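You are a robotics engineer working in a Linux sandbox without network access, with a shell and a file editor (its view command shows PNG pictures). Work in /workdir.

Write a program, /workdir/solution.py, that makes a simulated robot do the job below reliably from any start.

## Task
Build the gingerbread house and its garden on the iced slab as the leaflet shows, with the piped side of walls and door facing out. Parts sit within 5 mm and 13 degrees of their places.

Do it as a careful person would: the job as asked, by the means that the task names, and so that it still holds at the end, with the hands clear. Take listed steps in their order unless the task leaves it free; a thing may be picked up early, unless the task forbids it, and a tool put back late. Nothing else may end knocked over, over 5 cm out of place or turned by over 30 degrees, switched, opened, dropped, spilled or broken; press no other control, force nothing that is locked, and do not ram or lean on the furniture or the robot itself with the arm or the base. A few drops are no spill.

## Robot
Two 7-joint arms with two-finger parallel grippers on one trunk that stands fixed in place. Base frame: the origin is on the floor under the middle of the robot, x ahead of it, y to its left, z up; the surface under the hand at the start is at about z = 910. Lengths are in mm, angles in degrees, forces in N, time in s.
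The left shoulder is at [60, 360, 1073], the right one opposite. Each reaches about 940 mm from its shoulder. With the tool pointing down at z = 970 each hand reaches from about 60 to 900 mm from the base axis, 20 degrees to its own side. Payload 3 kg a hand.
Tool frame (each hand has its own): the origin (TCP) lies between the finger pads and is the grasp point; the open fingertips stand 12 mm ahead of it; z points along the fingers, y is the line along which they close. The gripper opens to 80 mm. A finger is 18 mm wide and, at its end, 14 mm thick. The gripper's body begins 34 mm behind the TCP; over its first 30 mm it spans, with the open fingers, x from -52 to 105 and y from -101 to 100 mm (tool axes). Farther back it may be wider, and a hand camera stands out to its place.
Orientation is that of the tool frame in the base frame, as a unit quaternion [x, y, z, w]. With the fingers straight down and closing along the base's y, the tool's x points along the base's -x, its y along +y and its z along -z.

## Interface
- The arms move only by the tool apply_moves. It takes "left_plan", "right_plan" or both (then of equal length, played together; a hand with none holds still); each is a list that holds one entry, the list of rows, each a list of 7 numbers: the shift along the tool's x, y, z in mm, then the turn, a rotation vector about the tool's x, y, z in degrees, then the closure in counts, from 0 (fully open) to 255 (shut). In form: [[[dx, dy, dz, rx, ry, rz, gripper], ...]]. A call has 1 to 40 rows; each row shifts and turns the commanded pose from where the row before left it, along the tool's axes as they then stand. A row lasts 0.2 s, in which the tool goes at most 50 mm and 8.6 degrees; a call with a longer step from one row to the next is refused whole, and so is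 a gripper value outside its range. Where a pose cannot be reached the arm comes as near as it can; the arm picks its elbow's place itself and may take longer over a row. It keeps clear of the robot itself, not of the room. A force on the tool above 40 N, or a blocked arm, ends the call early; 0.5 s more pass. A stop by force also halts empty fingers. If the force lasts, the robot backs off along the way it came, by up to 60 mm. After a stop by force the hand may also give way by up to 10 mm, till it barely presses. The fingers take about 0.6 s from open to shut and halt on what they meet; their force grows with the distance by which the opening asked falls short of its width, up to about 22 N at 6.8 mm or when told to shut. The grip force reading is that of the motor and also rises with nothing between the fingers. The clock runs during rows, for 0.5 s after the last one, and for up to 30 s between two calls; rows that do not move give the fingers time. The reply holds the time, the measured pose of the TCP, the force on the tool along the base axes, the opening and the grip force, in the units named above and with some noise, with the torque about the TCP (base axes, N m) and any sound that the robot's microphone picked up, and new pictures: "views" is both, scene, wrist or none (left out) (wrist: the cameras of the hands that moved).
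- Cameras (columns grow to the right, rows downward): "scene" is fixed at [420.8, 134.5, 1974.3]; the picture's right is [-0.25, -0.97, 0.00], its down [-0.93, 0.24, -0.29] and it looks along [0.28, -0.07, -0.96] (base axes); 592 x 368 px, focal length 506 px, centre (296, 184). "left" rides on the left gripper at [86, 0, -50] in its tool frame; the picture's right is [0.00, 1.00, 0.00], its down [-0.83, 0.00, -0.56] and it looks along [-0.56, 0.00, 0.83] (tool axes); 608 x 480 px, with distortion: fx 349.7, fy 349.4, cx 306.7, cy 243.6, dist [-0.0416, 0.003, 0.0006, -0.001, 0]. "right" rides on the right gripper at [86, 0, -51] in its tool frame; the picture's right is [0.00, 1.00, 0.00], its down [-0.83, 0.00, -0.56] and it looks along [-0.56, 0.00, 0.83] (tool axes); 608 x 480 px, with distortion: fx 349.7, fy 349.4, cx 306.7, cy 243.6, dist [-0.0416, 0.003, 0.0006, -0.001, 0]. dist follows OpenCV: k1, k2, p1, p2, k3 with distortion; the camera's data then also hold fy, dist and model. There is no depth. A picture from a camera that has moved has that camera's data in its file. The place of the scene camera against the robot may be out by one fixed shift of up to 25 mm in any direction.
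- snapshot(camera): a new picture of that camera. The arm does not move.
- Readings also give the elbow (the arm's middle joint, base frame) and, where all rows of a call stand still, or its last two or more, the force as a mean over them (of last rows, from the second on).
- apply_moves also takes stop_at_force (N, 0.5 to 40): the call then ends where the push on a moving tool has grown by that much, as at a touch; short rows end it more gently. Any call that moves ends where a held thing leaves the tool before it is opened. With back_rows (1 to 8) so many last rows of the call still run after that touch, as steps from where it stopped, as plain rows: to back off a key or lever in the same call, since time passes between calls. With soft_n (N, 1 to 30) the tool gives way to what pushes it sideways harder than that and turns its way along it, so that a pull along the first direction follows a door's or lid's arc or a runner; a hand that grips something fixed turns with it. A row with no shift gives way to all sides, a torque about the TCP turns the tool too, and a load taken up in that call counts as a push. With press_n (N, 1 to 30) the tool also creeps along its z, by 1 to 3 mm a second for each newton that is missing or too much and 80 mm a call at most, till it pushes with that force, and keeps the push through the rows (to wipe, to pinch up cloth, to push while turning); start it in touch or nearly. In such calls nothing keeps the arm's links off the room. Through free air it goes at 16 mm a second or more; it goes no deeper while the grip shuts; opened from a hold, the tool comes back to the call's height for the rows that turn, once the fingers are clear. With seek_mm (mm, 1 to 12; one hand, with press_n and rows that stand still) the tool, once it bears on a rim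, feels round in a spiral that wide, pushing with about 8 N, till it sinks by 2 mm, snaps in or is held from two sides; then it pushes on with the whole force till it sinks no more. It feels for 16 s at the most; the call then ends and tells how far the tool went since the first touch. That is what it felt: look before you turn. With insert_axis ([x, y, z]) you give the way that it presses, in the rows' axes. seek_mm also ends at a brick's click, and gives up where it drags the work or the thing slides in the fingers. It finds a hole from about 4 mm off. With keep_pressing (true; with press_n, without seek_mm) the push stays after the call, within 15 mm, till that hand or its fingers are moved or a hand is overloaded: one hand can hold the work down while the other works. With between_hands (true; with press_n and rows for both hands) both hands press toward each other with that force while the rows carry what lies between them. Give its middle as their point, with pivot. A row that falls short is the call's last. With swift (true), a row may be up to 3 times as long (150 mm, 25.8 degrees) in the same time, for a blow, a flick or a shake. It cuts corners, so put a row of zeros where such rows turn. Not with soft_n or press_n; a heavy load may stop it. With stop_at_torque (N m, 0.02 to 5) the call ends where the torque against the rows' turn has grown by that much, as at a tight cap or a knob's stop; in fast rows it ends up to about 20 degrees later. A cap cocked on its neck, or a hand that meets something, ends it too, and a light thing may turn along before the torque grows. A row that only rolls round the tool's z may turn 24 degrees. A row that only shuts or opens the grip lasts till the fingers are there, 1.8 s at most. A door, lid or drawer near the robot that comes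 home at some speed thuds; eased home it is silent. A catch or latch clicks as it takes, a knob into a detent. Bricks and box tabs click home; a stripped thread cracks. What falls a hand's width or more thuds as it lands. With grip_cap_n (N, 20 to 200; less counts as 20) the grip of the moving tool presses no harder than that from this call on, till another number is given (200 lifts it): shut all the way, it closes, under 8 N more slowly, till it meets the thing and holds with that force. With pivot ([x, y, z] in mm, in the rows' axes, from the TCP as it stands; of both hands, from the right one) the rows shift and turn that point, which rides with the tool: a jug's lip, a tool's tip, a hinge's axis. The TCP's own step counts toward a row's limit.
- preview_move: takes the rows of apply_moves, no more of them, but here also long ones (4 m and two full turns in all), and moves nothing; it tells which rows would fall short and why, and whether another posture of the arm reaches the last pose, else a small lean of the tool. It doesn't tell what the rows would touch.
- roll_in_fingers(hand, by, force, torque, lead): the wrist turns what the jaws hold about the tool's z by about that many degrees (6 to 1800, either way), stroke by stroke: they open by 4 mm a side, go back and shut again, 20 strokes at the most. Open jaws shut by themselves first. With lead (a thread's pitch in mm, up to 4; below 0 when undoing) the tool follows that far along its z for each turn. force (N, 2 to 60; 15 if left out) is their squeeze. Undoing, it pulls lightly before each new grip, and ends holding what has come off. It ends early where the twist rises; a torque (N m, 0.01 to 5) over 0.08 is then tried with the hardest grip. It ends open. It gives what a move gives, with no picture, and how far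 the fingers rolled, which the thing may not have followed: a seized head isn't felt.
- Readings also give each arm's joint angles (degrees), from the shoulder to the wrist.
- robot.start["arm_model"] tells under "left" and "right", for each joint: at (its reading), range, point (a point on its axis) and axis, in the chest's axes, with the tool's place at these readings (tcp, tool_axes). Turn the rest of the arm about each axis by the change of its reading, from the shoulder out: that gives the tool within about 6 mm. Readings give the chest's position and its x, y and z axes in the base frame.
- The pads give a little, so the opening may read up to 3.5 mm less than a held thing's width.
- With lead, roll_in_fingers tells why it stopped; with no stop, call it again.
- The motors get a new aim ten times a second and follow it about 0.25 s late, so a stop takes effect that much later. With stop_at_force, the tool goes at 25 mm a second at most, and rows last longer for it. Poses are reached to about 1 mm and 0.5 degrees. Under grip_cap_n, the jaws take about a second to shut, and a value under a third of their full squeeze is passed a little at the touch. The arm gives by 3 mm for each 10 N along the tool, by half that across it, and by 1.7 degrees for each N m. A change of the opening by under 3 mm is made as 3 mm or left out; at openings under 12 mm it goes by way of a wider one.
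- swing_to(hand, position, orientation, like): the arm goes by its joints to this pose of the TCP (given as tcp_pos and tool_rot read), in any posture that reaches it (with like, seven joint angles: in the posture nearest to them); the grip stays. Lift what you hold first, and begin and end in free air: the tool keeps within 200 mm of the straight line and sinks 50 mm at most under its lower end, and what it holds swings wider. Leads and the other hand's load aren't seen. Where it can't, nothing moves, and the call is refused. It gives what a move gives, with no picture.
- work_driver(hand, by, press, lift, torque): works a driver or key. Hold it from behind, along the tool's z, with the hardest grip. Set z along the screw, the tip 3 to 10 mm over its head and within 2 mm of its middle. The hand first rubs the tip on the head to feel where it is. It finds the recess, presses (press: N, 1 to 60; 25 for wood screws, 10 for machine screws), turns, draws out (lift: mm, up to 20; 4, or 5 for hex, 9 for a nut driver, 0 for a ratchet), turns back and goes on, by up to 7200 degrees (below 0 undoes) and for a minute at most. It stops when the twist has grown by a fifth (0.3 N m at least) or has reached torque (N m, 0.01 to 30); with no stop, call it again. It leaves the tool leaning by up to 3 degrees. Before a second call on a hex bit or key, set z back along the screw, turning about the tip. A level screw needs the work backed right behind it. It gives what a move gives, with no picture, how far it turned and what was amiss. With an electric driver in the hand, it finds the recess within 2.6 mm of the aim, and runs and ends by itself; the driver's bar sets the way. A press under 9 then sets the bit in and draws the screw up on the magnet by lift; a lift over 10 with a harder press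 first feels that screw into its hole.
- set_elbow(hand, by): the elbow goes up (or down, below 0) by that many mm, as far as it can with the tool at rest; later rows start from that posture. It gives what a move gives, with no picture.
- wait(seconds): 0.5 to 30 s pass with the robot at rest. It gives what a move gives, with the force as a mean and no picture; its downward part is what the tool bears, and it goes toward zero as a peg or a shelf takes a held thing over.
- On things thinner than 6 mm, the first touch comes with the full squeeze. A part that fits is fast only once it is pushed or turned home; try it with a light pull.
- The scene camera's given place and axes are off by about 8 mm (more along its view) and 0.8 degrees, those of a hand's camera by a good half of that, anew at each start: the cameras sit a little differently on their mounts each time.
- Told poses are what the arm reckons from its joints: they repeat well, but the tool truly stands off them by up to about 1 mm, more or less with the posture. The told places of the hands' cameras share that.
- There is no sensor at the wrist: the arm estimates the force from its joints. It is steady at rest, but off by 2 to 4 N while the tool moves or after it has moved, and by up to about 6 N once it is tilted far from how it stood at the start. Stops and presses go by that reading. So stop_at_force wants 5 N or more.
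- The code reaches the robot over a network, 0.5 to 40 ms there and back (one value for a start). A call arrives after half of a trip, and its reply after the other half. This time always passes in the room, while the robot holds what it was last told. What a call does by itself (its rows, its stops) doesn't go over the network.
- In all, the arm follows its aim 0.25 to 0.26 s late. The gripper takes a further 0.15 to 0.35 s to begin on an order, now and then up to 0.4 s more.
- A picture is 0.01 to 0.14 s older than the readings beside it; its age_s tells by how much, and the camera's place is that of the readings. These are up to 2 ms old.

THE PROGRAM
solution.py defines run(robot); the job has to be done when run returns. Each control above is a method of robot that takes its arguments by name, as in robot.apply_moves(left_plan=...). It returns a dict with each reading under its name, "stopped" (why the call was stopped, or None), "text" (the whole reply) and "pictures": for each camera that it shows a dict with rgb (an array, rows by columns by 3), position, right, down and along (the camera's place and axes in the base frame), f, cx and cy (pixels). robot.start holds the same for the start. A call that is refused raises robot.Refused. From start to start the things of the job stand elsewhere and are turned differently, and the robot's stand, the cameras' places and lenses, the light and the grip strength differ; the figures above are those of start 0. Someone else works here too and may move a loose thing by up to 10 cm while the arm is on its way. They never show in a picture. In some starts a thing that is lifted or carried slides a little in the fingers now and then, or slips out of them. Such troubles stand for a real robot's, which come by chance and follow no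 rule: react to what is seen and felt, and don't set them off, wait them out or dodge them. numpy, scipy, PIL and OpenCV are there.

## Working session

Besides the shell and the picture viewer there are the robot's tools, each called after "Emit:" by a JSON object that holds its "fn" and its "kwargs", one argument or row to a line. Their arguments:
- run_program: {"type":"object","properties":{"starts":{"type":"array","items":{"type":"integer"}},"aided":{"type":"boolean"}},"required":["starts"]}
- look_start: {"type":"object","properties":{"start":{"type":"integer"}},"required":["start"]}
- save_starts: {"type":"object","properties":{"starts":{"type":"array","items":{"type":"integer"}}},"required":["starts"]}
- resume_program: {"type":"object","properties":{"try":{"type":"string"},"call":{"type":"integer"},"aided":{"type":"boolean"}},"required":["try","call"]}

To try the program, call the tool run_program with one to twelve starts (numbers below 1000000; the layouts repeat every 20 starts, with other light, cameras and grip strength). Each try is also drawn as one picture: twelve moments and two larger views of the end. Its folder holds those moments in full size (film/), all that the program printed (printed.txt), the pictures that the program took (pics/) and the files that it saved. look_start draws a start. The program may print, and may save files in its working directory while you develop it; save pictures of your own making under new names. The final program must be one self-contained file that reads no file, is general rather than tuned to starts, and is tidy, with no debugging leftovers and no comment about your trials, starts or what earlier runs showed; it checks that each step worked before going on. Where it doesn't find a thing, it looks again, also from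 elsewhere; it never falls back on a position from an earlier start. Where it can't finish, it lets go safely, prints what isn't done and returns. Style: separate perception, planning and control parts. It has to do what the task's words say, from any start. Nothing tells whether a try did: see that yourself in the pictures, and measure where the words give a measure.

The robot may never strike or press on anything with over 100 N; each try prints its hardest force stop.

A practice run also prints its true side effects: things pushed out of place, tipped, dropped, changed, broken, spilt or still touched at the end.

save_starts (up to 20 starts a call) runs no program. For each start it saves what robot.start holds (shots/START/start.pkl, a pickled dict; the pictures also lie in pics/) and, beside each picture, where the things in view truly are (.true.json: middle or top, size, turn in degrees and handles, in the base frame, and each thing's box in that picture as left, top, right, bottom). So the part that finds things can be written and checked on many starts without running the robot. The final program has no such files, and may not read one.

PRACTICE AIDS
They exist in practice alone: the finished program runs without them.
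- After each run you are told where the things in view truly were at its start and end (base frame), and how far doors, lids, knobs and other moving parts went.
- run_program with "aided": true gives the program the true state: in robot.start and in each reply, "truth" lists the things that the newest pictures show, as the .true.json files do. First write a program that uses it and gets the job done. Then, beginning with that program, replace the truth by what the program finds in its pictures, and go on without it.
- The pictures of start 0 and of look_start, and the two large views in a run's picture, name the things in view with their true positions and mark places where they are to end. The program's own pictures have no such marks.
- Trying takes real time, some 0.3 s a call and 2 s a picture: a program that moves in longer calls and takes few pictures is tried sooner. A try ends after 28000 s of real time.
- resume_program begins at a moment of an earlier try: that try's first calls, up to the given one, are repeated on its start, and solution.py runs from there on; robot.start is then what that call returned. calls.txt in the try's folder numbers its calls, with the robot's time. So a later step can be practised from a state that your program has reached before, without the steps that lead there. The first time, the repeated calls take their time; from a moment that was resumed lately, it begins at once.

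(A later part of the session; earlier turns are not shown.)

View /workdir/pics/v.png

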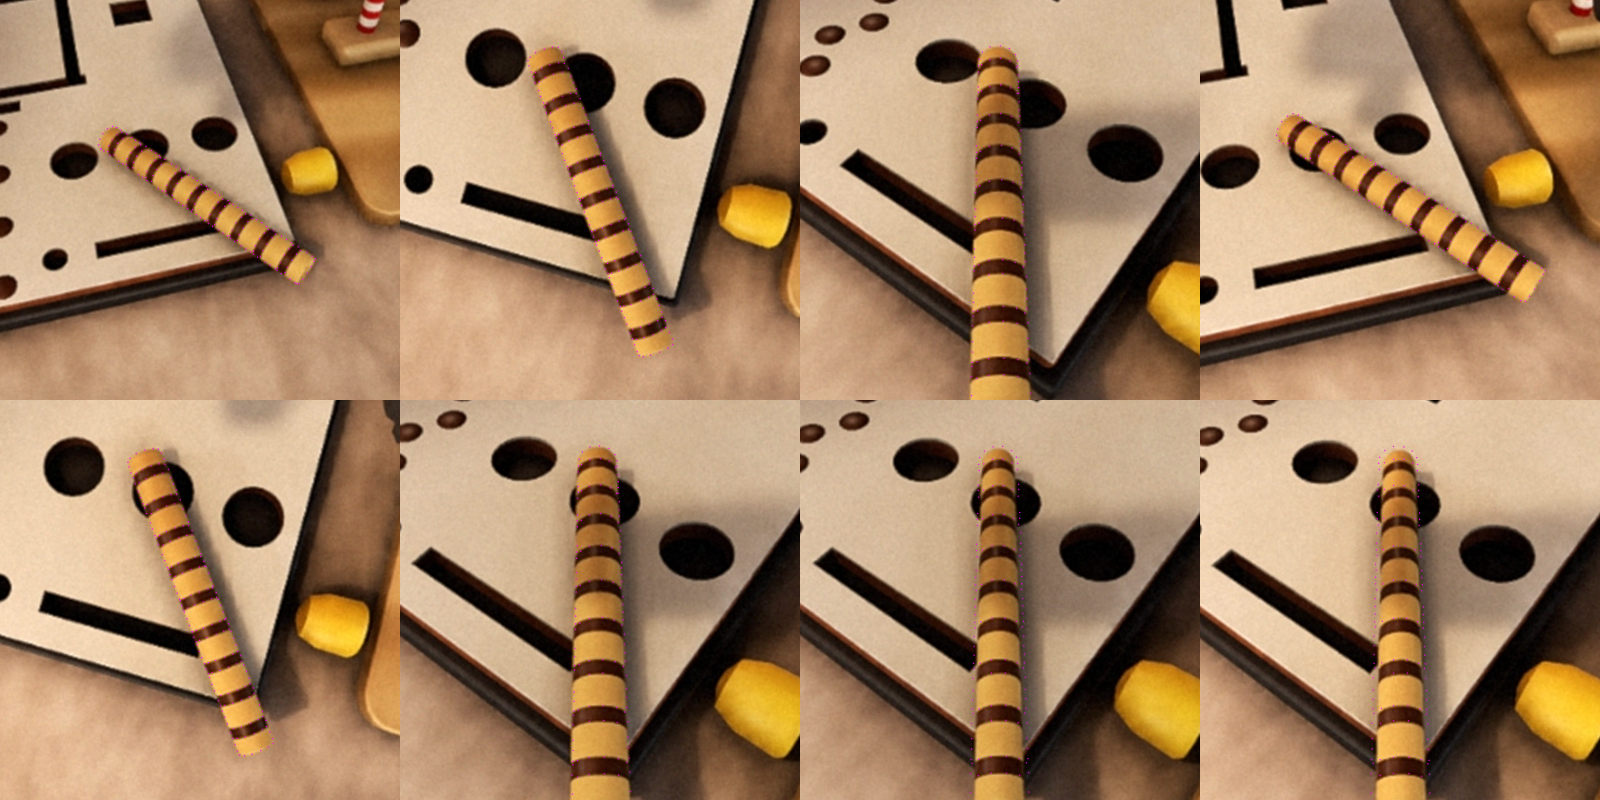

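```bash
cd /workdir; ls; ls w src; wc -l src/*.py; tail -5 w/mc0.txt; ps aux | grep -c python
```

```text
log.txt
moves.txt
pics
runs
shots
solution.py
src
src_ctx3
src_ctx4
src_ctx6
start0
w
src:
a_geometry.py
b_kit.py
c_vision.py
d_planning.py
e_control.py
f_finding.py
g_job.py

w:
a.png
b.png
ba.py
ba19.pkl
base.py
build.sh
c.png
cam.py
col.pkl
dbg.py
drop1.py
drops
ds.py
e1.py
e10.py
e11.py
e2.py
e3.py
e4.py
e5.py
e6.py
e7.py
e8.py
e9.py
f.sh
fake.py
gains.pkl
gen.txt
he19.pkl
lg.sh
lib.py
mc.py
mc0.txt
o.txt
o1.txt
o2.txt
ov.py
p19.pkl
recal.pkl
s0big.png
sc0.png
sc18.png
sc9.png
sheet.py
sub.py
sum.sh
t1.py
t10.py
t11.py
t12.py
t13.py
t14.py
t15.py
t16.py
t17.py
t18.py
t19.py
t2.py
t20.py
t21.py
t22.py
t23.py
t24.py
t25.py
t26.py
t27.py
t3.py
t30.py
t31.py
t32.py
t33.py
t34.py
t35.py
t4.py
t5.py
t6.py
t7.py
t8.py
t9.py
v.py
x1.py
xgrip.py
   222 src/a_geometry.py
   270 src/b_kit.py
   349 src/c_vision.py
   450 src/d_planning.py
   218 src/e_control.py
   292 src/f_finding.py
   377 src/g_job.py
  2178 total
ok 19_13_0 yellow gumdrop [ -33 -211    5] z0 x90 in:r2.6 1s
ok 19_14_0 right fence [-138  250   -8] z110 x160 in:lH4.1 3s
ok 19_15_0 left fence [-63 263   5] z90 x180 in:l15.0 1s
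STUCK 19_16_0 left stick [ -62 -137  -13] z90 x75 3s
ok 19_17_0 right stick [ -47 -164   -3] z110 x53 in:r5.6 0s
2
```

```bash
cd /workdir; cat src/a_geometry.py src/b_kit.py
```

```text
"""Builds the gingerbread house and its garden on the iced slab, in the leaflet's order.

Both hand cameras are first calibrated on the slab's pattern of slots. The slab is drawn within
easy reach of both arms, every part is found, carried over its place, measured there by both
cameras, set in and checked, and at the end the slab is pushed back to where it stood.

Lengths are in mm, angles in degrees, and a pose is a 4 x 4 matrix in the base frame.
"""
import contextlib
import functools
import itertools
from dataclasses import dataclass

import cv2
import numpy as np
from scipy.spatial import ConvexHull
from scipy.spatial.transform import Rotation

# --------------------------------------------------------------------------------------------
# Geometry
# --------------------------------------------------------------------------------------------

UP = np.array([0.0, 0.0, 1.0])
inverse = np.linalg.inv


def shift(x=0.0, y=0.0, z=0.0):
    pose = np.eye(4)
    pose[:3, 3] = x, y, z
    return pose


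def twist(step):
    """The pose for a shift followed by a rotation vector, given as six numbers."""
    pose = shift(*step[:3])
    pose[:3, :3] = cv2.Rodrigues(np.radians(step[3:]))[0]
    return pose


def untwist(pose):
    return np.r_[pose[:3, 3], Rotation.from_matrix(pose[:3, :3]).as_rotvec(degrees=True)]


def turn(x=0.0, y=0.0, z=0.0):
    return twist([0.0, 0.0, 0.0, x, y, z])


def apply(pose, points):
    """Points moved by a pose, or by each pose of a stack."""
    origin = pose[:3, 3] if pose.ndim == 2 else pose[:, None, :3, 3]
    return np.asarray(points, float) @ np.swapaxes(pose[..., :3, :3], -1, -2) + origin


def placed_at(point, pose):
    """The orientation of a pose at another point."""
    moved = pose.copy()
    moved[:3, 3] = point
    return moved


def about(point, pose):
    """A turn carried out about a point."""
    return shift(*point) @ pose @ shift(*-np.asarray(point))


def dot(a, b):
    return (a * b).sum(-1, keepdims=True)


def unit(vector):
    return vector / np.maximum(np.linalg.norm(vector, axis=-1, keepdims=True), 1e-9)


def angle_between(a, b):
    return np.degrees(np.arccos(np.clip(dot(unit(a), unit(b))[..., 0], -1, 1)))


def heading(vector):
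    return np.degrees(np.arctan2(vector[1], vector[0]))


def aligning(a, b):
    """The least turn that takes the direction a to b."""
    return turn(*(unit(np.cross(a, b)) * angle_between(a, b)))


def spread_turns(count):
    """Orientations spread evenly over all that there are."""
    steps = np.arange(count) + 0.5
    radii = np.sqrt([steps / count, 1 - steps / count])
    angles = 2 * np.pi * steps / [[np.sqrt(2)], [1.533751168755]]
    poses = np.tile(np.eye(4), (count, 1, 1))
    poses[:, :3, :3] = Rotation.from_quat(np.c_[(radii * np.sin(angles)).T, (radii * np.cos(angles)).T]).as_matrix()
    return poses


ANY_TURNS = spread_turns(1500)


def box(x, y, z):
    return np.array(list(itertools.product(x, y, z)), float)


def plate(outline, thickness=7.0):
    """A convex outline in (y, z), thickened along x."""
    return np.array([(x, y, z) for x in (-thickness / 2, thickness / 2) for y, z in outline], float)


def lathe(profile, sides=16):
    """A convex profile in (radius, z), turned about z."""
    angles = np.arange(sides) * 2 * np.pi / sides
    return np.array([(r * np.cos(a), r * np.sin(a), z) for r, z in profile for a in angles])


def mirrored(pieces):
    """Coloured pieces together with their mirror images in y."""
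    return pieces + [(colour, corners * [1, -1, 1]) for colour, corners in pieces]


class Shape:
    """A rigid shape made of convex pieces, each given as (colour, corner points).

    Its edges may be rounded by a bevel. Piping and stripes only count for its looks.
    """

    def __init__(self, pieces, bevel=0.0):
        self.pieces, self.bevel = pieces, bevel
        self.colours = np.array([colour for colour, _ in pieces])
        self.hulls = [ConvexHull(corners) for _, corners in pieces]
        planes = [np.unique(hull.equations.round(5), axis=0) for hull in self.hulls]
        self.planes = np.array([np.resize(p, (max(map(len, planes)), 4)) for p in planes])
        self.solid = ~np.isin(self.colours, ("piping", "stripe"))
        self.piece_middles = np.array([corners.mean(0) for _, corners in pieces])
        self.piece_radii = np.array([np.linalg.norm(c - c.mean(0), axis=1).max() for _, c in pieces])
        self.corners = np.vstack([corners for _, corners in itertools.compress(pieces, self.solid)])
        self.middle = (self.corners.min(0) + self.corners.max(0)) / 2
        self.radius = np.linalg.norm(self.corners - self.middle, axis=1).max()

    def distance(self, points):
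        """A lower bound of each point's distance from the shape, negative inside it."""
        planes = self.planes[self.solid]
        heights = points @ planes[..., :3].reshape(-1, 3).T + planes[..., 3].ravel()
        return heights.reshape(len(points), *planes.shape[:2]).max(2).min(1)

    def edges(self):
        """Points along the exposed edges, their directions, both faces' normals and their colours."""
        rows = []
        for colour, hull in zip(self.colours, self.hulls):
            for face, others in enumerate(hull.neighbors):
                for corner, other in enumerate(others):
                    normals = hull.equations[[face, other], :3]
                    if other < face or normals[0] @ normals[1] > 0.9999:
                        continue
                    a, b = hull.points[np.delete(hull.simplices[face], corner)]
                    count = round(np.linalg.norm(b - a) / 2.5)
                    rows += [(a + (b - a) * (k + 0.5) / count, unit(b - a), normals, colour) for k in range(count)]
        columns = [np.array(column) for column in zip(*rows)]
        exposed = self.distance(columns[0]) > -0.01
        return [column[exposed] for column in columns]

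    def cloud(self):
        """Points that cover the surface, for clearance checks."""
        spacing = 3.0 if self.radius < 100 else 7.0
        points = []
        for hull in itertools.compress(self.hulls, self.solid):
            for a, b, c in hull.points[hull.simplices]:
                count = int(max(np.linalg.norm([b - a, c - a, c - b], axis=1)) / spacing) + 1
                u, v = np.triu_indices(count + 1)
                points.append(a + (u[:, None] * (b - a) + (count - v)[:, None] * (c - a)) / count)
        points = np.vstack(points)
        points = points[np.unique(np.round(points / spacing), axis=0, return_index=True)[1]]
        return np.vstack([self.corners, points[self.distance(points) > -0.5]])

    def hit(self, origin, rays):
        """Where unit rays from one origin first enter the shape: distance and piece."""
        towards = self.piece_middles - origin
        along = rays @ towards.T
        ray, piece = np.nonzero((towards ** 2).sum(1) - along ** 2 < self.piece_radii ** 2)
        planes = self.planes[piece]
        slope = np.einsum("nmk,nk->nm", planes[..., :3], rays[ray]) + 1e-12
        cross = -(planes[..., :3] @ origin + planes[..., 3]) / slope
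        enter = np.where(slope < 0, cross, -np.inf).max(1)
        met = (enter > 25) & (enter < np.where(slope > 0, cross, np.inf).min(1))
        depth = np.full(along.shape, np.inf)
        depth[ray[met], piece[met]] = enter[met]
        return depth.min(1), depth.argmin(1)


class Thing:
    """A shape at its believed pose, known by some of its colours. It moves with its carrier."""

    def __init__(self, name, shape, colours=(), pose=None):
        self.name, self.shape, self.colours = name, shape, colours
        self.carrier, self.local = None, pose

    @property
    def pose(self):
        return self.local if self.carrier is None else self.carrier.pose @ self.local

    @pose.setter
    def pose(self, pose):
        self.local = pose if self.carrier is None else inverse(self.carrier.pose) @ pose

    @property
    def middle(self):
        return apply(self.pose, self.shape.middle)

    @property
    def known(self):
        return self.local is not None

    def put_on(self, carrier):
        pose = self.pose
        self.carrier = carrier
        self.pose = pose

    def forget(self):
        self.carrier = self.local = None


# --------------------------------------------------------------------------------------------
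# The kit. A flat part's frame lies in the middle of its foot, with the piped face towards -x.
# The slab's frame lies on the icing, in the middle of the house.
# --------------------------------------------------------------------------------------------

TABLE = 910.0
SLAB_HEIGHT = 18.0
SLOT_DEPTH = 8.0
FINGERTIP = 12.0
ACROSS, UPRIGHT = (0, 1, 0), (0, 0, 1)


def slot(x, y, size_x, size_y):
    return "dark", box((x - size_x / 2, x + size_x / 2), (y - size_y / 2, y + size_y / 2), (-1, 0))


def spot(x, y, radius):
    return "dark", lathe([(radius, -1), (radius, 0)], 16 if radius > 8 else 12) + [x, y, 0]


def square(half_width, heights):
    return box((-half_width, half_width), (-half_width, half_width), heights)


def window(y, z):
    return "piping", box((-4.1, -3), y, z)


def bead(colour, start, end, width=2.2):
    """A line piped on the face between two points in (y, z)."""
    aside = unit(np.subtract(end, start))[::-1] * [width / 2, -width / 2]
    return colour, plate([start - aside, start + aside, end + aside, end - aside], 1.0) - [3.6, 0, 0]


def on_both_faces(pieces):
    return pieces + [(colour, corners * [-1, 1, 1]) for colour, corners in pieces]


def arch(radius, steps):
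    return [(radius * np.cos(a), 34 + radius * np.sin(a)) for a in np.linspace(0, np.pi, steps + 1)]


def tree(colour, top, joint):
    """A tree biscuit: two halves with a slit between them, joined between two heights."""
    tiers = [[(15.9, 0), (15.9, 10.8)], [(15.9, 10.8), (29.3, 12.2), (29.1, 13.7), (17.1, 34.3)],
             [(17.1, 34.3), (23.3, 35), (22.9, 36.5), (12.1, 55)], [(12.1, 55), (16.3, 55.7), (16.1, 57.2), top]]
    halves = [(colour, plate(tier + [(4.25, tier[0][1]), (4.25, tier[-1][1])])) for tier in tiers]
    dashes = [bead("stripe", *ends) for ends in (((7, 20.3), (23, 17.3)), ((7, 41.3), (18.3, 38.7)), ((6.8, 61.3), (12, 58.7)))]
    return Shape(mirrored(halves + on_both_faces(dashes)) + [(colour, box((-3.5, 3.5), (-4.3, 4.3), joint))], 0.8)


def scallops(cusps, bulge):
    """A row of piped scallops along the top of a roof panel."""
    line = [(cusps + rise, x + along) for x in range(-52, 52, 13) for along, rise in ((0, 0), (4.2, bulge), (8.8, bulge))]
    beads = [bead("piping", *ends, 1.8) for ends in itertools.pairwise([*line, (cusps, 52)])]
    return [(colour, apply(shift(z=2.7) @ turn(y=90), corners)) for colour, corners in beads]


def banded(colour, radius, length, band_colour, bands, width):
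    """A rod along z with coloured bands round it."""
    rings = [(band_colour, lathe([(radius + 0.1, z - width / 2), (radius + 0.1, z + width / 2)], 12)) for z in bands]
    return Shape([(colour, lathe([(radius, 0), (radius, length)], 12))] + rings)


SLAB = Shape(
    [("white", box((-164.5, 79.5), (-130, 130), (-SLAB_HEIGHT, -0.02))),
     *[("black", box(x, y, (-SLAB_HEIGHT, -2))) for x, y in (
         ((-166.5, -164), (-132, 132)), ((79, 81.5), (-132, 132)), ((-164, 79), (-132, -129)), ((-164, 79), (129, 132)))],
     slot(42, 0, 8.5, 105.5), slot(-42, 0, 8.5, 105.5), slot(-53.5, 0, 8.5, 33.5), slot(10, -86, 23.5, 23.5),
     slot(-80, 94, 8.5, 33.5), slot(-80, 94, 33.5, 8.5)]
    + mirrored([slot(0, 46, 84, 8.5), slot(-149, 74, 8.5, 61.5), spot(-149, 26, 5.75)])
    + [spot(-97, y, 11.9) for y in (-40, -75, -110)]
    + [spot(-67 - 15 * k, 4 if k % 2 else -4, 5.95) for k in range(7)])
GABLE = Shape(mirrored([
    ("brown", plate([(0, 0), (52, 0), (52, 58.3), (7.2, 93), (0, 85.6)])),
    ("brown", plate([(52, 46.3), (63, 56.7), (59, 65.4), (57.6, 65.7), (52, 58.3)])),
    window((25.4, 43), (23.4, 45))]), 0.9)
STAR = box((-4,), range(-6, 7, 2), range(60, 73, 2))
SIDE_WALL = Shape([("brown", box((-3.5, 3.5), (-37.3, 37.3), (0, 56)))]
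                  + mirrored([window((7.3, 27), (21.3, 43))]), 0.9)
DOOR = Shape([("cocoa", plate([(16, 0), (-16, 0)] + arch(16, 8)))]
             + [bead("piping", *ends) for ends in itertools.pairwise([(12.2, 9), *arch(12.2, 6), (-12.2, 9)])], 0.9)
FENCE = Shape([("brown", box((-3.5, 3.5), (-30, 30), (0, 30)))]
              + [("brown", plate([(y - 6, 30), (y + 6, 30), (y, 38)])) for y in range(-24, 25, 12)]
              + on_both_faces([bead("piping", (y, 10.5), (y, 32)) for y in range(-24, 25, 12)]
                              + [bead("piping", (-27, 20), (27, 20))]), 0.5)
GREEN_TREE = tree("green", (8.3, 69), (0, 36.5))
WHITE_TREE = tree("white", (4.3, 78), (37.5, 78))
CHIMNEY = Shape([("brown", square(11, (0, 102))), ("white", square(11.2, (102, 111)))]
                + [("piping", square(11.5, (z - 0.6, z + 0.6))) for z in range(20, 93, 12)], 1.2)
ROOF = Shape([("brown", box((-55, 55), (-25, 25), (0, 6))), ("pink", lathe([(9, 5), (9, 22), (7, 24)]))]
             + mirrored(scallops(5.2, 3.8) + scallops(17.2, 3.8)), 0.8)
STICK = banded("white", 5, 62, "stripe", np.arange(6) * 10 + 6, 5)
WAFER = banded("wood", 6.5, 112, "chocolate", np.arange(9) * 12 + 8, 3.6)
GUMDROPS = {colour: Shape([(colour, lathe([(10, 0), (11, 1), (10.4, 15), (7.2, 22)]))])
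            for colour in ("red", "green", "yellow")}

RACK = Shape([("wood", box((-256, 30), (-192, 73), (-12, 0))), ("wood", box((-252, 26), (-188, 69), (0, 8)))])
BOARD = Shape([("wood", box((-113, 177), (-44, 225), (-12, 0))), ("wood", box((-15, 15), (110, 203), (0, 14))),
               ("wood", box((48, 168), (-7, 7), (0, 4.5)))]
              + mirrored([("wood", box((x - 4, x + 4), (7, 12.5), (0, 14))) for x in (72, 144)]))
BACKDROP = Shape([("white", np.vstack([box((110, 500), (-290, 290), (-SLAB_HEIGHT,)),
                                       box((270, 500), (-290, 290), (230,))]))])


@functools.lru_cache(maxsize=None)
def hand_shape(gap):
    """The gripper, its camera and the wrist in the tool frame, at a given opening."""
    y = gap / 2
    fingers = mirrored([
        ("hand", box((-9, 9), (y, y + 14), (-6, 12))),
        ("hand", np.vstack([box((-9, 9), (y, y + 14), (-6,)), box((-10.5, 10.5), (y + 8, y + 26), (-24, -36))]))])
    camera = [(x, y, z) for x, z in ((70, -70), (82, -87), (107, -70), (95, -52)) for y in (-19, 19)]
    return Shape(fingers + [("hand", corners) for corners in (
        np.vstack([box((-18, 18), (-98, 98), (-34,)), box((-23, 23), (-102, 102), (-45, -110))]),
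        box((-52, -20), (-19, 19), (-46, -88)),
        np.array(camera, float),
        np.vstack([box((20,), (-7, 7), (-92, -104)), box((80,), (-7, 7), (-70, -82))]),
        lathe([(48, -100), (48, -260)], 8))])


@dataclass(frozen=True, eq=False)
class Grip:
    """A way to hold a part: the tool's pose in the part's frame."""
    pose: np.ndarray
    width: float
    cost: float


@dataclass(frozen=True, eq=False)
class Kind:
    """What is known of a sort of part: its looks, its symmetries, how it is held and how it may lie.

    The fingers shut fully on a hard biscuit, but only to a given opening on what they would crush.
    """
    shape: Shape
    colours: tuple
    symmetries: np.ndarray
    grips: list
    rests: list
    opening: float = 0.0

    @property
    def round(self):
        return len(self.symmetries) > 12


def pinches(closing, width, points, tilts, backs=(0,), cost=0.0, towards=-UP):
    """Grips at points, coming from a direction tilted about the closing line, the TCP a little back."""
    grips = []
    for (rank, point), tilt, back, flip in itertools.product(enumerate(points), tilts, backs, (1, -1)):
        y, z = flip * np.asarray(closing, float), apply(turn(*np.multiply(closing, tilt)), towards)
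        pose = shift(*(point - back * z))
        pose[:3, :3] = np.c_[np.cross(y, z), y, z]
        grips.append(Grip(pose, width, cost + 0.3 * rank + (tilt / 35) ** 2 + back / 5))
    return grips


def tip_towards(pose, direction):
    """The shift of a tool that brings the fingertips' foremost edge in a direction to where the TCP was."""
    return shift(-9 * np.sign(np.round(pose[:3, 0] @ direction, 3)), 0, -FINGERTIP)


def spins(count):
    return np.array([turn(z=360 * k / count) for k in range(count)])


def rod_symmetries(length):
    return np.concatenate([spins(24), spins(24) @ about((0, 0, length / 2), turn(y=180))])


def by_faces(points):
    return pinches((1, 0, 0), 7, points, range(-45, 46, 15))


def by_edges(width, points):
    return pinches(ACROSS, width, points, (-15, 15, *range(-60, 61, 10)), cost=1.0)


def off_the_table(closing, width, points, face=(1, 0, 0)):
    """Grips by the edges for a flat part that lies on either face; the shallower ones stop just short of the table."""
    return [Grip(shift(*depth * towards) @ grip.pose @ tip_towards(grip.pose, towards), width, grip.cost)
            for towards, depth in itertools.product(np.multiply(face, [[1], [-1]]), (2.3, 6))
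            for grip in pinches(closing, width, points, range(-45, 46, 15), cost=3.0, towards=towards)]


FLAT_RESTS = [turn(), turn(y=90), turn(y=-90)]
TREE_EDGES = [grip for width, height in ((58.5, 13), (46.5, 36), (32, 0.5)) for grip in off_the_table(ACROSS, width, [(0, 0, height)])]
GABLES = Kind(GABLE, ("brown", "piping"), spins(1),
              by_faces([(0, 0, 72), (0, 0, 78), (0, -20, 66), (0, 20, 66)])
              + off_the_table(UPRIGHT, 66, [(0, -50, 33), (0, 50, 33)]), FLAT_RESTS)
SIDE_WALLS = Kind(SIDE_WALL, ("brown", "piping"), spins(1),
                  by_faces([(0, 0, 43), (0, 0, 48), (0, -14, 46), (0, 14, 46)]) + off_the_table(ACROSS, 74.6, [(0, 0, 10)])
                  + off_the_table(UPRIGHT, 56, [(0, -30, 28), (0, 30, 28)]), FLAT_RESTS)
DOORS = Kind(DOOR, ("cocoa", "piping"), spins(1),
             by_edges(32, [(x, 0, z) for x in (-2, -4, -6, -7.5) for z in (27, 31)])
             + off_the_table(ACROSS, 32, [(0, 0, 4), (0, 0, 24)]), FLAT_RESTS)
FENCES = Kind(FENCE, ("brown", "piping"), spins(2),
              by_faces([(0, 0, 27)]) + by_edges(60, [(0, 0, 24), (0, 0, 28)])
              + off_the_table(ACROSS, 60, [(0, 0, 4), (0, 0, 22)]) + off_the_table(UPRIGHT, 38, [(0, 18, 19)]), FLAT_RESTS[:2])
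GREEN_TREES = Kind(GREEN_TREE, ("green", "stripe"), spins(2), by_faces([(0, 0, 54), (0, 0, 60)]) + TREE_EDGES, FLAT_RESTS[:2])
WHITE_TREES = Kind(WHITE_TREE, ("white", "stripe"), spins(2), by_faces([(0, 16, 54), (0, 16, 59), (0, 0, 68)]) + TREE_EDGES,
                   FLAT_RESTS[:2])
CHIMNEYS = Kind(CHIMNEY, ("brown", "piping"), spins(4),
                pinches(ACROSS, 22, [(0, 0, 92), (0, 0, 100)], range(0, 61, 15))
                + pinches(ACROSS, 22, [(0, 0, 40), (0, 0, 15)], (-30, 0, 30), (3,), 2.0, (1, 0, 0)), [turn(), turn(y=90)])
ROOFS = Kind(ROOF, ("brown", "piping", "pink"), spins(2),
             [grip for spin in spins(12)[:6] for grip in
              pinches(spin[:3, 1], 18, [(0, 0, 17)], (0, -15, 15, -28, 28, -38, 38, -48, 48), backs=(4, 7, 9.5))]
             + off_the_table(ACROSS, 50, [(25, 0, 3.5), (42, 0, 3.5)], UP), [turn(), turn(y=180)])
STICKS = Kind(STICK, ("stripe",), rod_symmetries(62),
              pinches(ACROSS, 10, [(0, 0, 49), (0, 0, 55)], range(0, 61, 15))
              + pinches(ACROSS, 10, [(0, 0, 12)], (-30, 0, 30), (8.5,), 2.0, (1, 0, 0)), [turn(), turn(y=90)], 8.2)
WAFERS = Kind(WAFER, ("chocolate", "wood"), rod_symmetries(112),
              pinches(ACROSS, 13, [(0, 0, z) for z in (56, 44, 68, 32, 80)], range(0, 46, 15), backs=(7.5, 9),
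                      towards=(1, 0, 0)), [turn(y=90)], 12.3)
GUMDROP_KINDS = {colour: Kind(shape, (colour,), spins(24),
                              pinches(ACROSS, 21, [(0, 0, 10), (0, 0, 13)], range(0, 81, 10), backs=(7, 9))
                              + pinches(ACROSS, 21, [(0, 0, 10)], (0, 20, 40, 60), (7, 9), towards=UP),
                              [turn(), turn(y=90), turn(y=180)], 18.5) for colour, shape in GUMDROPS.items()}


class Part(Thing):
    """A part of the kit: where the kit holds it, where it belongs on the slab and how it gets there.

    On its way in it is lined up at each of the stages, given as offsets from its seat.
    """

    def __init__(self, name, kind, tray, home, seat, stages=((0, 0, SLOT_DEPTH + 3),)):
        super().__init__(name, kind.shape, kind.colours)
        self.kind, self.tray, self.home, self.opening = kind, tray, home, kind.opening
        self.seat, self.stages = shift(z=-SLOT_DEPTH) @ seat, np.array(stages, float)


class World:
    """Everything on the table, with the parts in the order of the leaflet's steps."""

    def __init__(self):
        self.slab = Thing("slab", SLAB, ("dark",))
        self.backdrop = Thing("leaflet", BACKDROP)
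        self.rack = rack = Thing("rack", RACK, ("wood",))
        self.board = board = Thing("board", BOARD, ("wood",))
        between_gables, over_tree = ((0, 0, 70), (0, 0, 11)), ((0, 0, 73), (0, 0, 11))
        self.parts = [
            Part("plain gable", GABLES, rack, shift(), shift(42) @ turn(z=180)),
            Part("star gable", GABLES, rack, shift(-45), shift(-42)),
            Part("left side wall", SIDE_WALLS, rack, shift(-90), shift(0, 46) @ turn(z=-90), between_gables),
            Part("right side wall", SIDE_WALLS, rack, shift(-135), shift(0, -46) @ turn(z=90), between_gables),
            Part("chimney", CHIMNEYS, board, shift(), shift(10, -86)),
            Part("door", DOORS, rack, shift(-150, -135), shift(-53.5), ((-45, 0, 25), (0, 0, 11))),
            Part("right roof panel", ROOFS, board, shift(108, 90, 10), shift(0, -32.2, 73.6) @ turn(x=37.6), ((0, 0, 14),)),
            Part("left roof panel", ROOFS, board, shift(108, 175, 10), shift(0, 32.2, 73.6) @ turn(x=-37.6), ((0, 0, 14),)),
            Part("wafer roll", WAFERS, board, None, shift(-56, 0, 94.8) @ turn(y=90), ((0, 0, 14),)),
            Part("green tree", GREEN_TREES, rack, shift(0, -135), shift(-80, 94)),
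            Part("white tree", WHITE_TREES, rack, shift(-75, -135), shift(-80, 94) @ turn(z=90), over_tree),
            *[Part(f"{colour} gumdrop", GUMDROP_KINDS[colour], board, None, shift(-97, y))
              for colour, y in (("red", -40), ("green", -75), ("yellow", -110))],
            Part("right fence", FENCES, rack, shift(-225), shift(-149, -74)),
            Part("left fence", FENCES, rack, shift(-180), shift(-149, 74)),
            Part("left stick", STICKS, board, shift(0, 180), shift(-149, 26)),
            Part("right stick", STICKS, board, shift(0, 130), shift(-149, -26))]

    def scene(self, *left_out):
        things = [self.slab, self.rack, self.board, *self.parts]
        return [thing for thing in things if thing.known and thing not in left_out]

    def load(self, carrier):
        return [part for part in self.parts if part.carrier is carrier]
```

```bash
cd /workdir; cat src/c_vision.py
```

```text
# --------------------------------------------------------------------------------------------
# Perception: pictures, colours, coarse search and edge fitting
# --------------------------------------------------------------------------------------------

CAMERA_IN_TOOL = shift(86.05, 0, -51) @ turn(z=90) @ turn(x=-34.23)
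LOOKALIKES = {
    "dark": ("black", "brown", "chocolate", "cocoa", "green", "hand", "red", "stripe"),
    "chocolate": ("black", "brown", "cocoa", "dark", "hand"),
    "brown": ("black", "chocolate", "cocoa", "dark", "piping", "red", "stripe"),
    "cocoa": ("black", "brown", "chocolate", "dark", "hand", "piping", "red", "stripe"),
    "piping": ("", "black", "dark", "green", "hand", "pink", "white", "wood", "yellow"),
    "white": ("", "hand", "pink", "piping"),
    "wood": ("brown", "chocolate", "cocoa", "green", "yellow"),
    "pink": ("", "red", "white"),
    "stripe": ("brown", "chocolate", "cocoa", "dark", "hand", "red"),
    "red": ("dark", "hand", "stripe"), "green": ("hand", "stripe"), "yellow": ("hand", "piping")}
CLOSE_UP = 170.0


def ramp(values, zero_at, one_at):
    return np.clip((values - zero_at) / (one_at - zero_at), 0, 1)


class Offset:
    """An unknown small correction of a pose, with its expected spread in mm and degrees."""

    def __init__(self, spread):
        self.spread = np.maximum(spread, 1e-4)
        self.value = np.zeros(6)


class Camera:
    """What is learnt about a hand camera: how it sits on its mount, and how it shows white."""

    def __init__(self):
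        self.mount = Offset([4, 4, 8, 0.5, 0.5, 0.5])
        self.gains = np.ones(3, np.float32)


class Shot:
    """One picture, together with the hands as they stood when it was taken."""

    def __init__(self, picture, camera, hands=()):
        self.rgb, self.camera, self.hands = np.asarray(picture["rgb"], np.float32), camera, list(hands)
        left, _, right = np.linalg.svd(np.array([picture["right"], picture["down"], picture["along"]], float).T)
        self.told = shift(*picture["position"])
        self.told[:3, :3] = left @ right
        self.focal = np.array([picture["f"], picture.get("fy", picture["f"])])
        self.centre = np.array([picture["cx"], picture["cy"]])
        self.distortion = np.asarray(picture.get("dist", np.zeros(5)), float)
        self.error = Offset([0.35, 0.35, 0.35, 0.03, 0.03, 0.03])
        self.cues = {}

    @property
    def pose(self):
        return self.told @ twist(self.camera.mount.value) @ twist(self.error.value)

    def project(self, points):
        local = apply(inverse(self.pose), points)
        x, y = np.moveaxis(np.clip(local[..., :2] / np.maximum(local[..., 2:], 1), -2, 2), -1, 0)
        k1, k2, p1, p2, k3 = self.distortion
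        r2 = x * x + y * y
        gain = 1 + r2 * (k1 + r2 * (k2 + r2 * k3))
        flat = np.stack([x * gain + 2 * p1 * x * y + p2 * (r2 + 2 * x * x),
                         y * gain + p1 * (r2 + 2 * y * y) + 2 * p2 * x * y], -1)
        return flat * self.focal + self.centre

    def shows(self, pixels, border=4):
        return ((pixels > border) & (pixels < np.array(self.rgb.shape[1::-1]) - 1 - border)).all(-1)

    def cue(self, colour):
        """For each pixel, from 0 to 1, how much it looks like the given colour of the kit."""
        if colour not in self.cues:
            self.cues[colour] = colour_cue(cv2.GaussianBlur(self.rgb, (0, 0), 0.6) * self.camera.gains, colour)
        return self.cues[colour]


def colour_cue(rgb, colour):
    red, green, blue = np.moveaxis(np.log(rgb + 12), -1, 0)
    warmth, yellowness = red - green, green - blue
    grey = rgb.mean(2)
    if colour in ("dark", "chocolate"):
        surround = cv2.morphologyEx(grey, cv2.MORPH_CLOSE, np.ones((61, 61) if colour == "dark" else (15, 15), np.uint8))
        return ramp(grey / (surround + 1), 0.65, 0.35) if colour == "dark" else ramp(grey / (surround + 1), 0.8, 0.5)
    if colour in ("brown", "cocoa", "piping"):
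        brown = ramp(warmth - 0.4 * yellowness, 0.18, 0.38) * ramp(warmth - yellowness, 1.0, 0.6)
        if colour == "piping":
            return 1 - np.maximum(brown, ramp(grey, 55, 30))
        return brown if colour == "brown" else np.maximum(brown, ramp(grey, 105, 62))
    if colour == "red":
        return ramp(warmth - yellowness, 0.25, 0.65)
    if colour == "stripe":
        return ramp(cv2.morphologyEx(warmth - 0.8 * np.maximum(yellowness, 0), cv2.MORPH_TOPHAT, np.ones((31, 31), np.uint8)), 0.1, 0.4)
    if colour == "green":
        return ramp(-warmth, 0.15, 0.45)
    if colour == "yellow":
        return ramp(yellowness - 1.3 * warmth, 0.45, 0.75) * ramp(-warmth, 0.4, 0.2)
    if colour == "wood":
        return ramp(yellowness - 0.3 * warmth, 0.14, 0.28)
    if colour == "pink":
        return ramp(warmth - yellowness, 0.12, 0.25) * ramp(yellowness, 0.15, 0.0)
    return ramp(np.abs(warmth) + np.abs(yellowness), 0.36, 0.16) * ramp(grey, 50, 90)


def sample(image, pixels):
    pixels = pixels.astype(np.float32)
    return cv2.remap(image, pixels[..., 0], pixels[..., 1], cv2.INTER_LINEAR)


def cast(things, origin, points):
    """What the lines of sight through points meet first: its distance, its index and its colour."""
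    rays = unit(points - origin)
    depth, owner, colour = np.full(len(rays), np.inf), np.full(len(rays), -1), np.full(len(rays), "", "U12")
    for index, thing in enumerate(things):
        pose = thing.pose
        distance, piece = thing.shape.hit(apply(inverse(pose), origin), rays @ pose[:3, :3])
        nearer = distance < depth
        depth[nearer], owner[nearer], colour[nearer] = distance[nearer], index, thing.shape.colours[piece[nearer]]
    return depth, owner, colour


def outline(thing, colour, others, eye, focal=350.0):
    """The points of a thing's edges that part one of its colours from other colours, seen from eye.

    Returns the points in the thing's frame, and for each a step out of the colour: one pixel,
    or in a close-up about half a millimetre.
    """
    local, directions, normals, colours = thing.shape.edges
    local_eye = apply(inverse(thing.pose), eye)
    keep = (np.einsum("nfk,nk->nf", normals, local_eye - local).max(1) > 0) & (colours == colour)
    local, normals, sight = local[keep], normals[keep], local[keep] - local_eye
    distance = np.linalg.norm(sight, axis=1)
    across = unit(np.cross(sight, directions[keep])) * np.maximum(distance, CLOSE_UP)[:, None] / focal
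    probes = apply(thing.pose, local + np.array([-1.2, -0.1, 0.1, 2.5, -2.5, 1.2])[:, None, None] * across)
    depth, owner, met = (a.reshape(6, -1) for a in cast([thing, *others], eye, probes.reshape(-1, 3)))
    inside = (owner == 0) & (met == colour)
    outside = ~np.isin(met, (colour, *LOOKALIKES[colour])) & ((owner == 0) | (depth > distance - 4))
    forwards = inside[0] & inside[1] & outside[2] & outside[3]
    backwards = inside[5] & inside[2] & outside[1] & outside[4]
    across = across * np.where(forwards, 1, -1)[:, None]
    rounding = unit(across) - normals.sum(1) / (1 + dot(normals[:, 0], normals[:, 1]))
    on_silhouette = np.where(forwards, owner[2], owner[1]) != 0
    local = local + thing.shape.bevel * on_silhouette[:, None] * dot(rounding, unit(across)) * unit(across)
    return local[forwards | backwards], across[forwards | backwards]


def edge_slopes(points, normals, camera, focal, frame):
    """How far edge points move in a picture as they shift along and turn about a frame's axes."""
    seen = apply(inverse(camera), points)
    pull = normals * focal / seen[:, 2:]
    pull = np.c_[pull, -(pull * seen[:, :2]).sum(1) / seen[:, 2]] @ camera[:3, :3].T @ frame[:3, :3]
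    return np.c_[pull, np.radians(np.cross(apply(inverse(frame), points), pull))]


class EdgeMatch:
    """The outline of one of a thing's colours, paired with the edges that a picture shows near it."""

    def __init__(self, thing, colour, others, shot, reach):
        self.thing, self.colour, self.shot = thing, colour, shot
        local, across = outline(thing, colour, [*others, *shot.hands], shot.pose[:3, 3], shot.focal[0])
        pixels = shot.project(apply(thing.pose, local))
        seen = shot.shows(pixels)
        self.expected = int(seen.sum())
        self.local, self.normals, self.targets = np.zeros((0, 3)), np.zeros((0, 2)), np.zeros((0, 2))
        if self.expected:
            local, pixels = local[seen], pixels[seen]
            normals = self.image_normals(local, across[seen], pixels)
            offsets, found = self.find_edges(pixels, normals, reach)
            self.local, self.normals = local[found], (normals / dot(normals, normals))[found]
            self.targets = (pixels + normals * offsets[:, None])[found]

    def image_normals(self, local, across, pixels):
        sight = local - apply(inverse(self.thing.pose), self.shot.pose[:3, 3])
        along = self.shot.project(apply(self.thing.pose, local + np.cross(unit(sight), across))) - pixels
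        outwards = self.shot.project(apply(self.thing.pose, local + across)) - pixels
        normals = unit(along[:, ::-1] * [1, -1])
        return normals * np.sign(dot(normals, outwards)) * np.maximum(CLOSE_UP / np.sqrt(dot(sight, sight)), 1)

    def find_edges(self, pixels, normals, reach):
        """Along each normal: where the colour ends, first by its cue and then by the light's mix."""
        steps = np.arange(-reach - 2, reach + 2.01, 0.5)
        cue = sample(self.shot.cue(self.colour), pixels[:, None] + steps[:, None] * normals[:, None])
        kernel = np.array([[1, 1, 1, 1, 0, -1, -1, -1, -1]], np.float32) / 4
        drop, steps = cv2.filter2D(cue, -1, kernel)[:, 4:-4], steps[4:-4]
        best = (drop * np.exp(-0.4 * (steps / reach) ** 2)).argmax(1)
        rows = np.arange(len(best))
        fine = steps[best][:, None] + np.arange(-3, 3.01, 0.25)
        light = (sample(self.shot.rgb, pixels[:, None] + fine[..., None] * normals[:, None]) / 255) ** 2
        contrast = unit(light[:, -8:].mean(1) - light[:, :8].mean(1))
        profile = np.einsum("nsk,nk->ns", light, contrast)
        slope = cv2.GaussianBlur(profile[:, 4:] - profile[:, :-4], (7, 1), 1.5)
        peak = slope[:, 2:-2].argmax(1) + 2
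        before, top, after = (slope[rows, peak + k] for k in (-1, 0, 1))
        between = np.clip(0.5 * (before - after) / np.minimum(before - 2 * top + after, -1e-6), -1, 1)
        return fine[rows, peak + 2] + 0.25 * between, drop[rows, best] > 0.35

    def residuals(self):
        return ((self.shot.project(apply(self.thing.pose, self.local)) - self.targets) * self.normals).sum(1)

    @property
    def matched(self):
        return int((np.abs(self.residuals()) < 1.2).sum())

    def slopes(self, frame):
        return edge_slopes(apply(self.thing.pose, self.local), self.normals, self.shot.pose, self.shot.focal, frame)


class Unknown:
    """A thing whose pose is to be fitted, and how it may move along and about a frame's axes."""

    def __init__(self, thing, spread, frame=None):
        self.thing, self.offset = thing, Offset(spread)
        self.frame = shift(*thing.middle) if frame is None else frame
        self.local = inverse(self.frame) @ thing.pose
        self.expected = self.matched = 0

    @property
    def support(self):
        """The share of the expected outline that the pictures bear out."""
        return self.matched / max(self.expected, 12)

    @property
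    def refuted(self):
        """Whether enough of the outline should be in view to tell that the thing is not there."""
        return self.matched < 0.5 * self.expected - 4

    @property
    def merit(self):
        return 2 * self.matched - self.expected

    @property
    def pose(self):
        return self.frame @ twist(self.offset.value) @ self.local


def fit(unknowns, shots, scene, reaches=(6, 4, 2.5, 2), calibrate=False):
    """Moves things, and within their own accuracy the cameras, till outlines and pictures agree."""
    offsets = [unknown.offset for unknown in unknowns] + [shot.error for shot in shots]
    offsets += list({shot.camera.mount for shot in shots}) if calibrate else []
    column = {offset: slice(6 * k, 6 * k + 6) for k, offset in enumerate(offsets)}
    stiffness = np.concatenate([offset.spread for offset in offsets]) ** -2.0
    for reach in reaches:
        matches = [(unknown, EdgeMatch(unknown.thing, colour, [t for t in scene if t is not unknown.thing], shot, reach))
                   for unknown in unknowns for colour in unknown.thing.colours for shot in shots]
        for tolerance in (reach / 2, reach / 3, reach / 4, reach / 4):
            normal = np.diag(stiffness)
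            gradient = stiffness * np.concatenate([offset.value for offset in offsets])
            for unknown, match in matches:
                residuals = match.residuals()
                slopes = np.zeros((len(residuals), len(stiffness)))
                slopes[:, column[unknown.offset]] = match.slopes(unknown.frame @ shift(*unknown.offset.value[:3]))
                for offset in (match.shot.error, match.shot.camera.mount):
                    if offset in column:
                        slopes[:, column[offset]] = -match.slopes(match.shot.pose)
                weights = 1 / (tolerance ** 2 + residuals ** 2) / (1 + (residuals / (3 * tolerance)) ** 2)
                normal += slopes.T @ (slopes * weights[:, None])
                gradient += slopes.T @ (residuals * weights)
            step = np.linalg.solve(normal, -gradient)
            for offset in offsets:
                offset.value = offset.value + step[column[offset]]
            for unknown in unknowns:
                unknown.thing.pose = unknown.pose
    for unknown in unknowns:
        unknown.matches = [match for owner, match in matches if owner is unknown]
        unknown.expected = sum(match.expected for match in unknown.matches)
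        unknown.matched = sum(match.matched for match in unknown.matches)
    return unknowns[0].support


def fill(canvas, pixels, value):
    cv2.fillConvexPoly(canvas, cv2.convexHull(np.int32(np.round(pixels * 8))), value, shift=3)


class Clues:
    """Where pictures show each colour, apart from the things that are known."""

    def __init__(self, shots, scene):
        self.shots, self.scene, self.maps = shots, scene, {}

    def evidence(self, shot, colour):
        """From 0 to 1; zero where a hand is in the way or a known thing explains the colour."""
        if (shot, colour) not in self.maps:
            silent, back = np.zeros(shot.rgb.shape[:2], np.uint8), inverse(shot.pose)
            for thing in [*self.scene, *shot.hands]:
                for piece_colour, corners in thing.shape.pieces:
                    if piece_colour in (colour, "hand", *LOOKALIKES[colour]):
                        points = apply(thing.pose, corners)
                        if apply(back, points)[:, 2].min() > 15:
                            fill(silent, shot.project(points), 1)
            self.maps[shot, colour] = shot.cue(colour) * (cv2.dilate(silent, np.ones((7, 7), np.uint8)) == 0)
        return self.maps[shot, colour]


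class Floor:
    """A picture's evidence for a colour, laid out on a level plane round a centre."""

    def __init__(self, clues, shot, colour, centre, half_size, cell):
        self.colour, self.centre, self.cell, self.eye = colour, centre, cell, shot.pose[:3, 3]
        self.half = int(half_size / cell)
        steps = np.arange(-self.half, self.half + 1) * cell
        self.evidence = sample(clues.evidence(shot, colour), shot.project(centre + np.dstack(np.meshgrid(steps, steps, [0]))))

    def cells(self, points):
        """Where points fall on the plane as the camera sees them, in cells from its centre."""
        sight = points - self.eye
        on_plane = self.eye + sight * (self.centre[2] - self.eye[2]) / np.minimum(sight[..., 2:], -1)
        return (on_plane - self.centre)[..., :2] / self.cell

    def agreement(self, shape, pose, rim):
        """How well the patches that a shape shows of this colour fit, for each cell of its middle."""
        middle = self.cells(apply(pose, shape.middle))
        cells, grow = self.cells(apply(pose, shape.corners)) - middle, max(1, round(rim / self.cell))
        half = min(int(np.abs(cells).max()) + grow + 1, self.half)
        inside, whole = np.zeros((2, 2 * half + 1, 2 * half + 1), np.uint8)
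        fill(whole, cells + half, 1)
        rows, columns = np.nonzero(whole)
        ground = self.centre + np.c_[columns - half + middle[0], rows - half + middle[1], 0 * rows] * self.cell
        depth, _, colours = cast([Thing("trial", shape, pose=pose)], self.eye, ground)
        inside[rows, columns], whole[rows, columns] = colours == self.colour, np.isfinite(depth)
        around = cv2.dilate(inside, np.ones((2 * grow + 1,) * 2, np.uint8)) - inside
        if inside.sum() < 0.65 * whole.sum():
            around *= whole
        template = np.float32(inside / max(inside.sum(), 1) - around / max(around.sum(), 1))
        return cv2.filter2D(self.evidence, -1, template, borderType=cv2.BORDER_CONSTANT)


def sweep(shape, colour, clues, centre, turns, radius, lifts=(0,), cell=1.5, rim=4):
    """Tries a shape at each given orientation, with its middle anywhere near centre.

    Returns (score, pose) for the best place at each orientation, best first. Each picture
    adds up to 1 to the score.
    """
    half_size = radius + 1.5 * shape.radius + 2 * max(np.abs(lifts))
    floors = [Floor(clues, shot, colour, centre, half_size, cell) for shot in clues.shots
              if shot.shows(shot.project(centre), -350 * radius / np.linalg.norm(shot.pose[:3, 3] - centre))]
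    steps = np.arange(-radius, radius + cell / 2, cell)
    middles = centre + np.stack(np.meshgrid(steps, steps, lifts), -1).reshape(len(steps), -1, 3)
    lookups = [floor.cells(middles) + floor.half for floor in floors]
    results = []
    for orientation in turns:
        pose = placed_at(centre, orientation) @ shift(*-shape.middle)
        scores = np.zeros(middles.shape[:2])
        for floor, lookup in zip(floors, lookups):
            scores += sample(floor.agreement(shape, pose, rim), lookup)
        best = np.unravel_index(scores.argmax(), scores.shape)
        results.append((float(scores[best]), shift(*middles[best] - centre) @ pose))
    return sorted(results, key=lambda result: -result[0])
```

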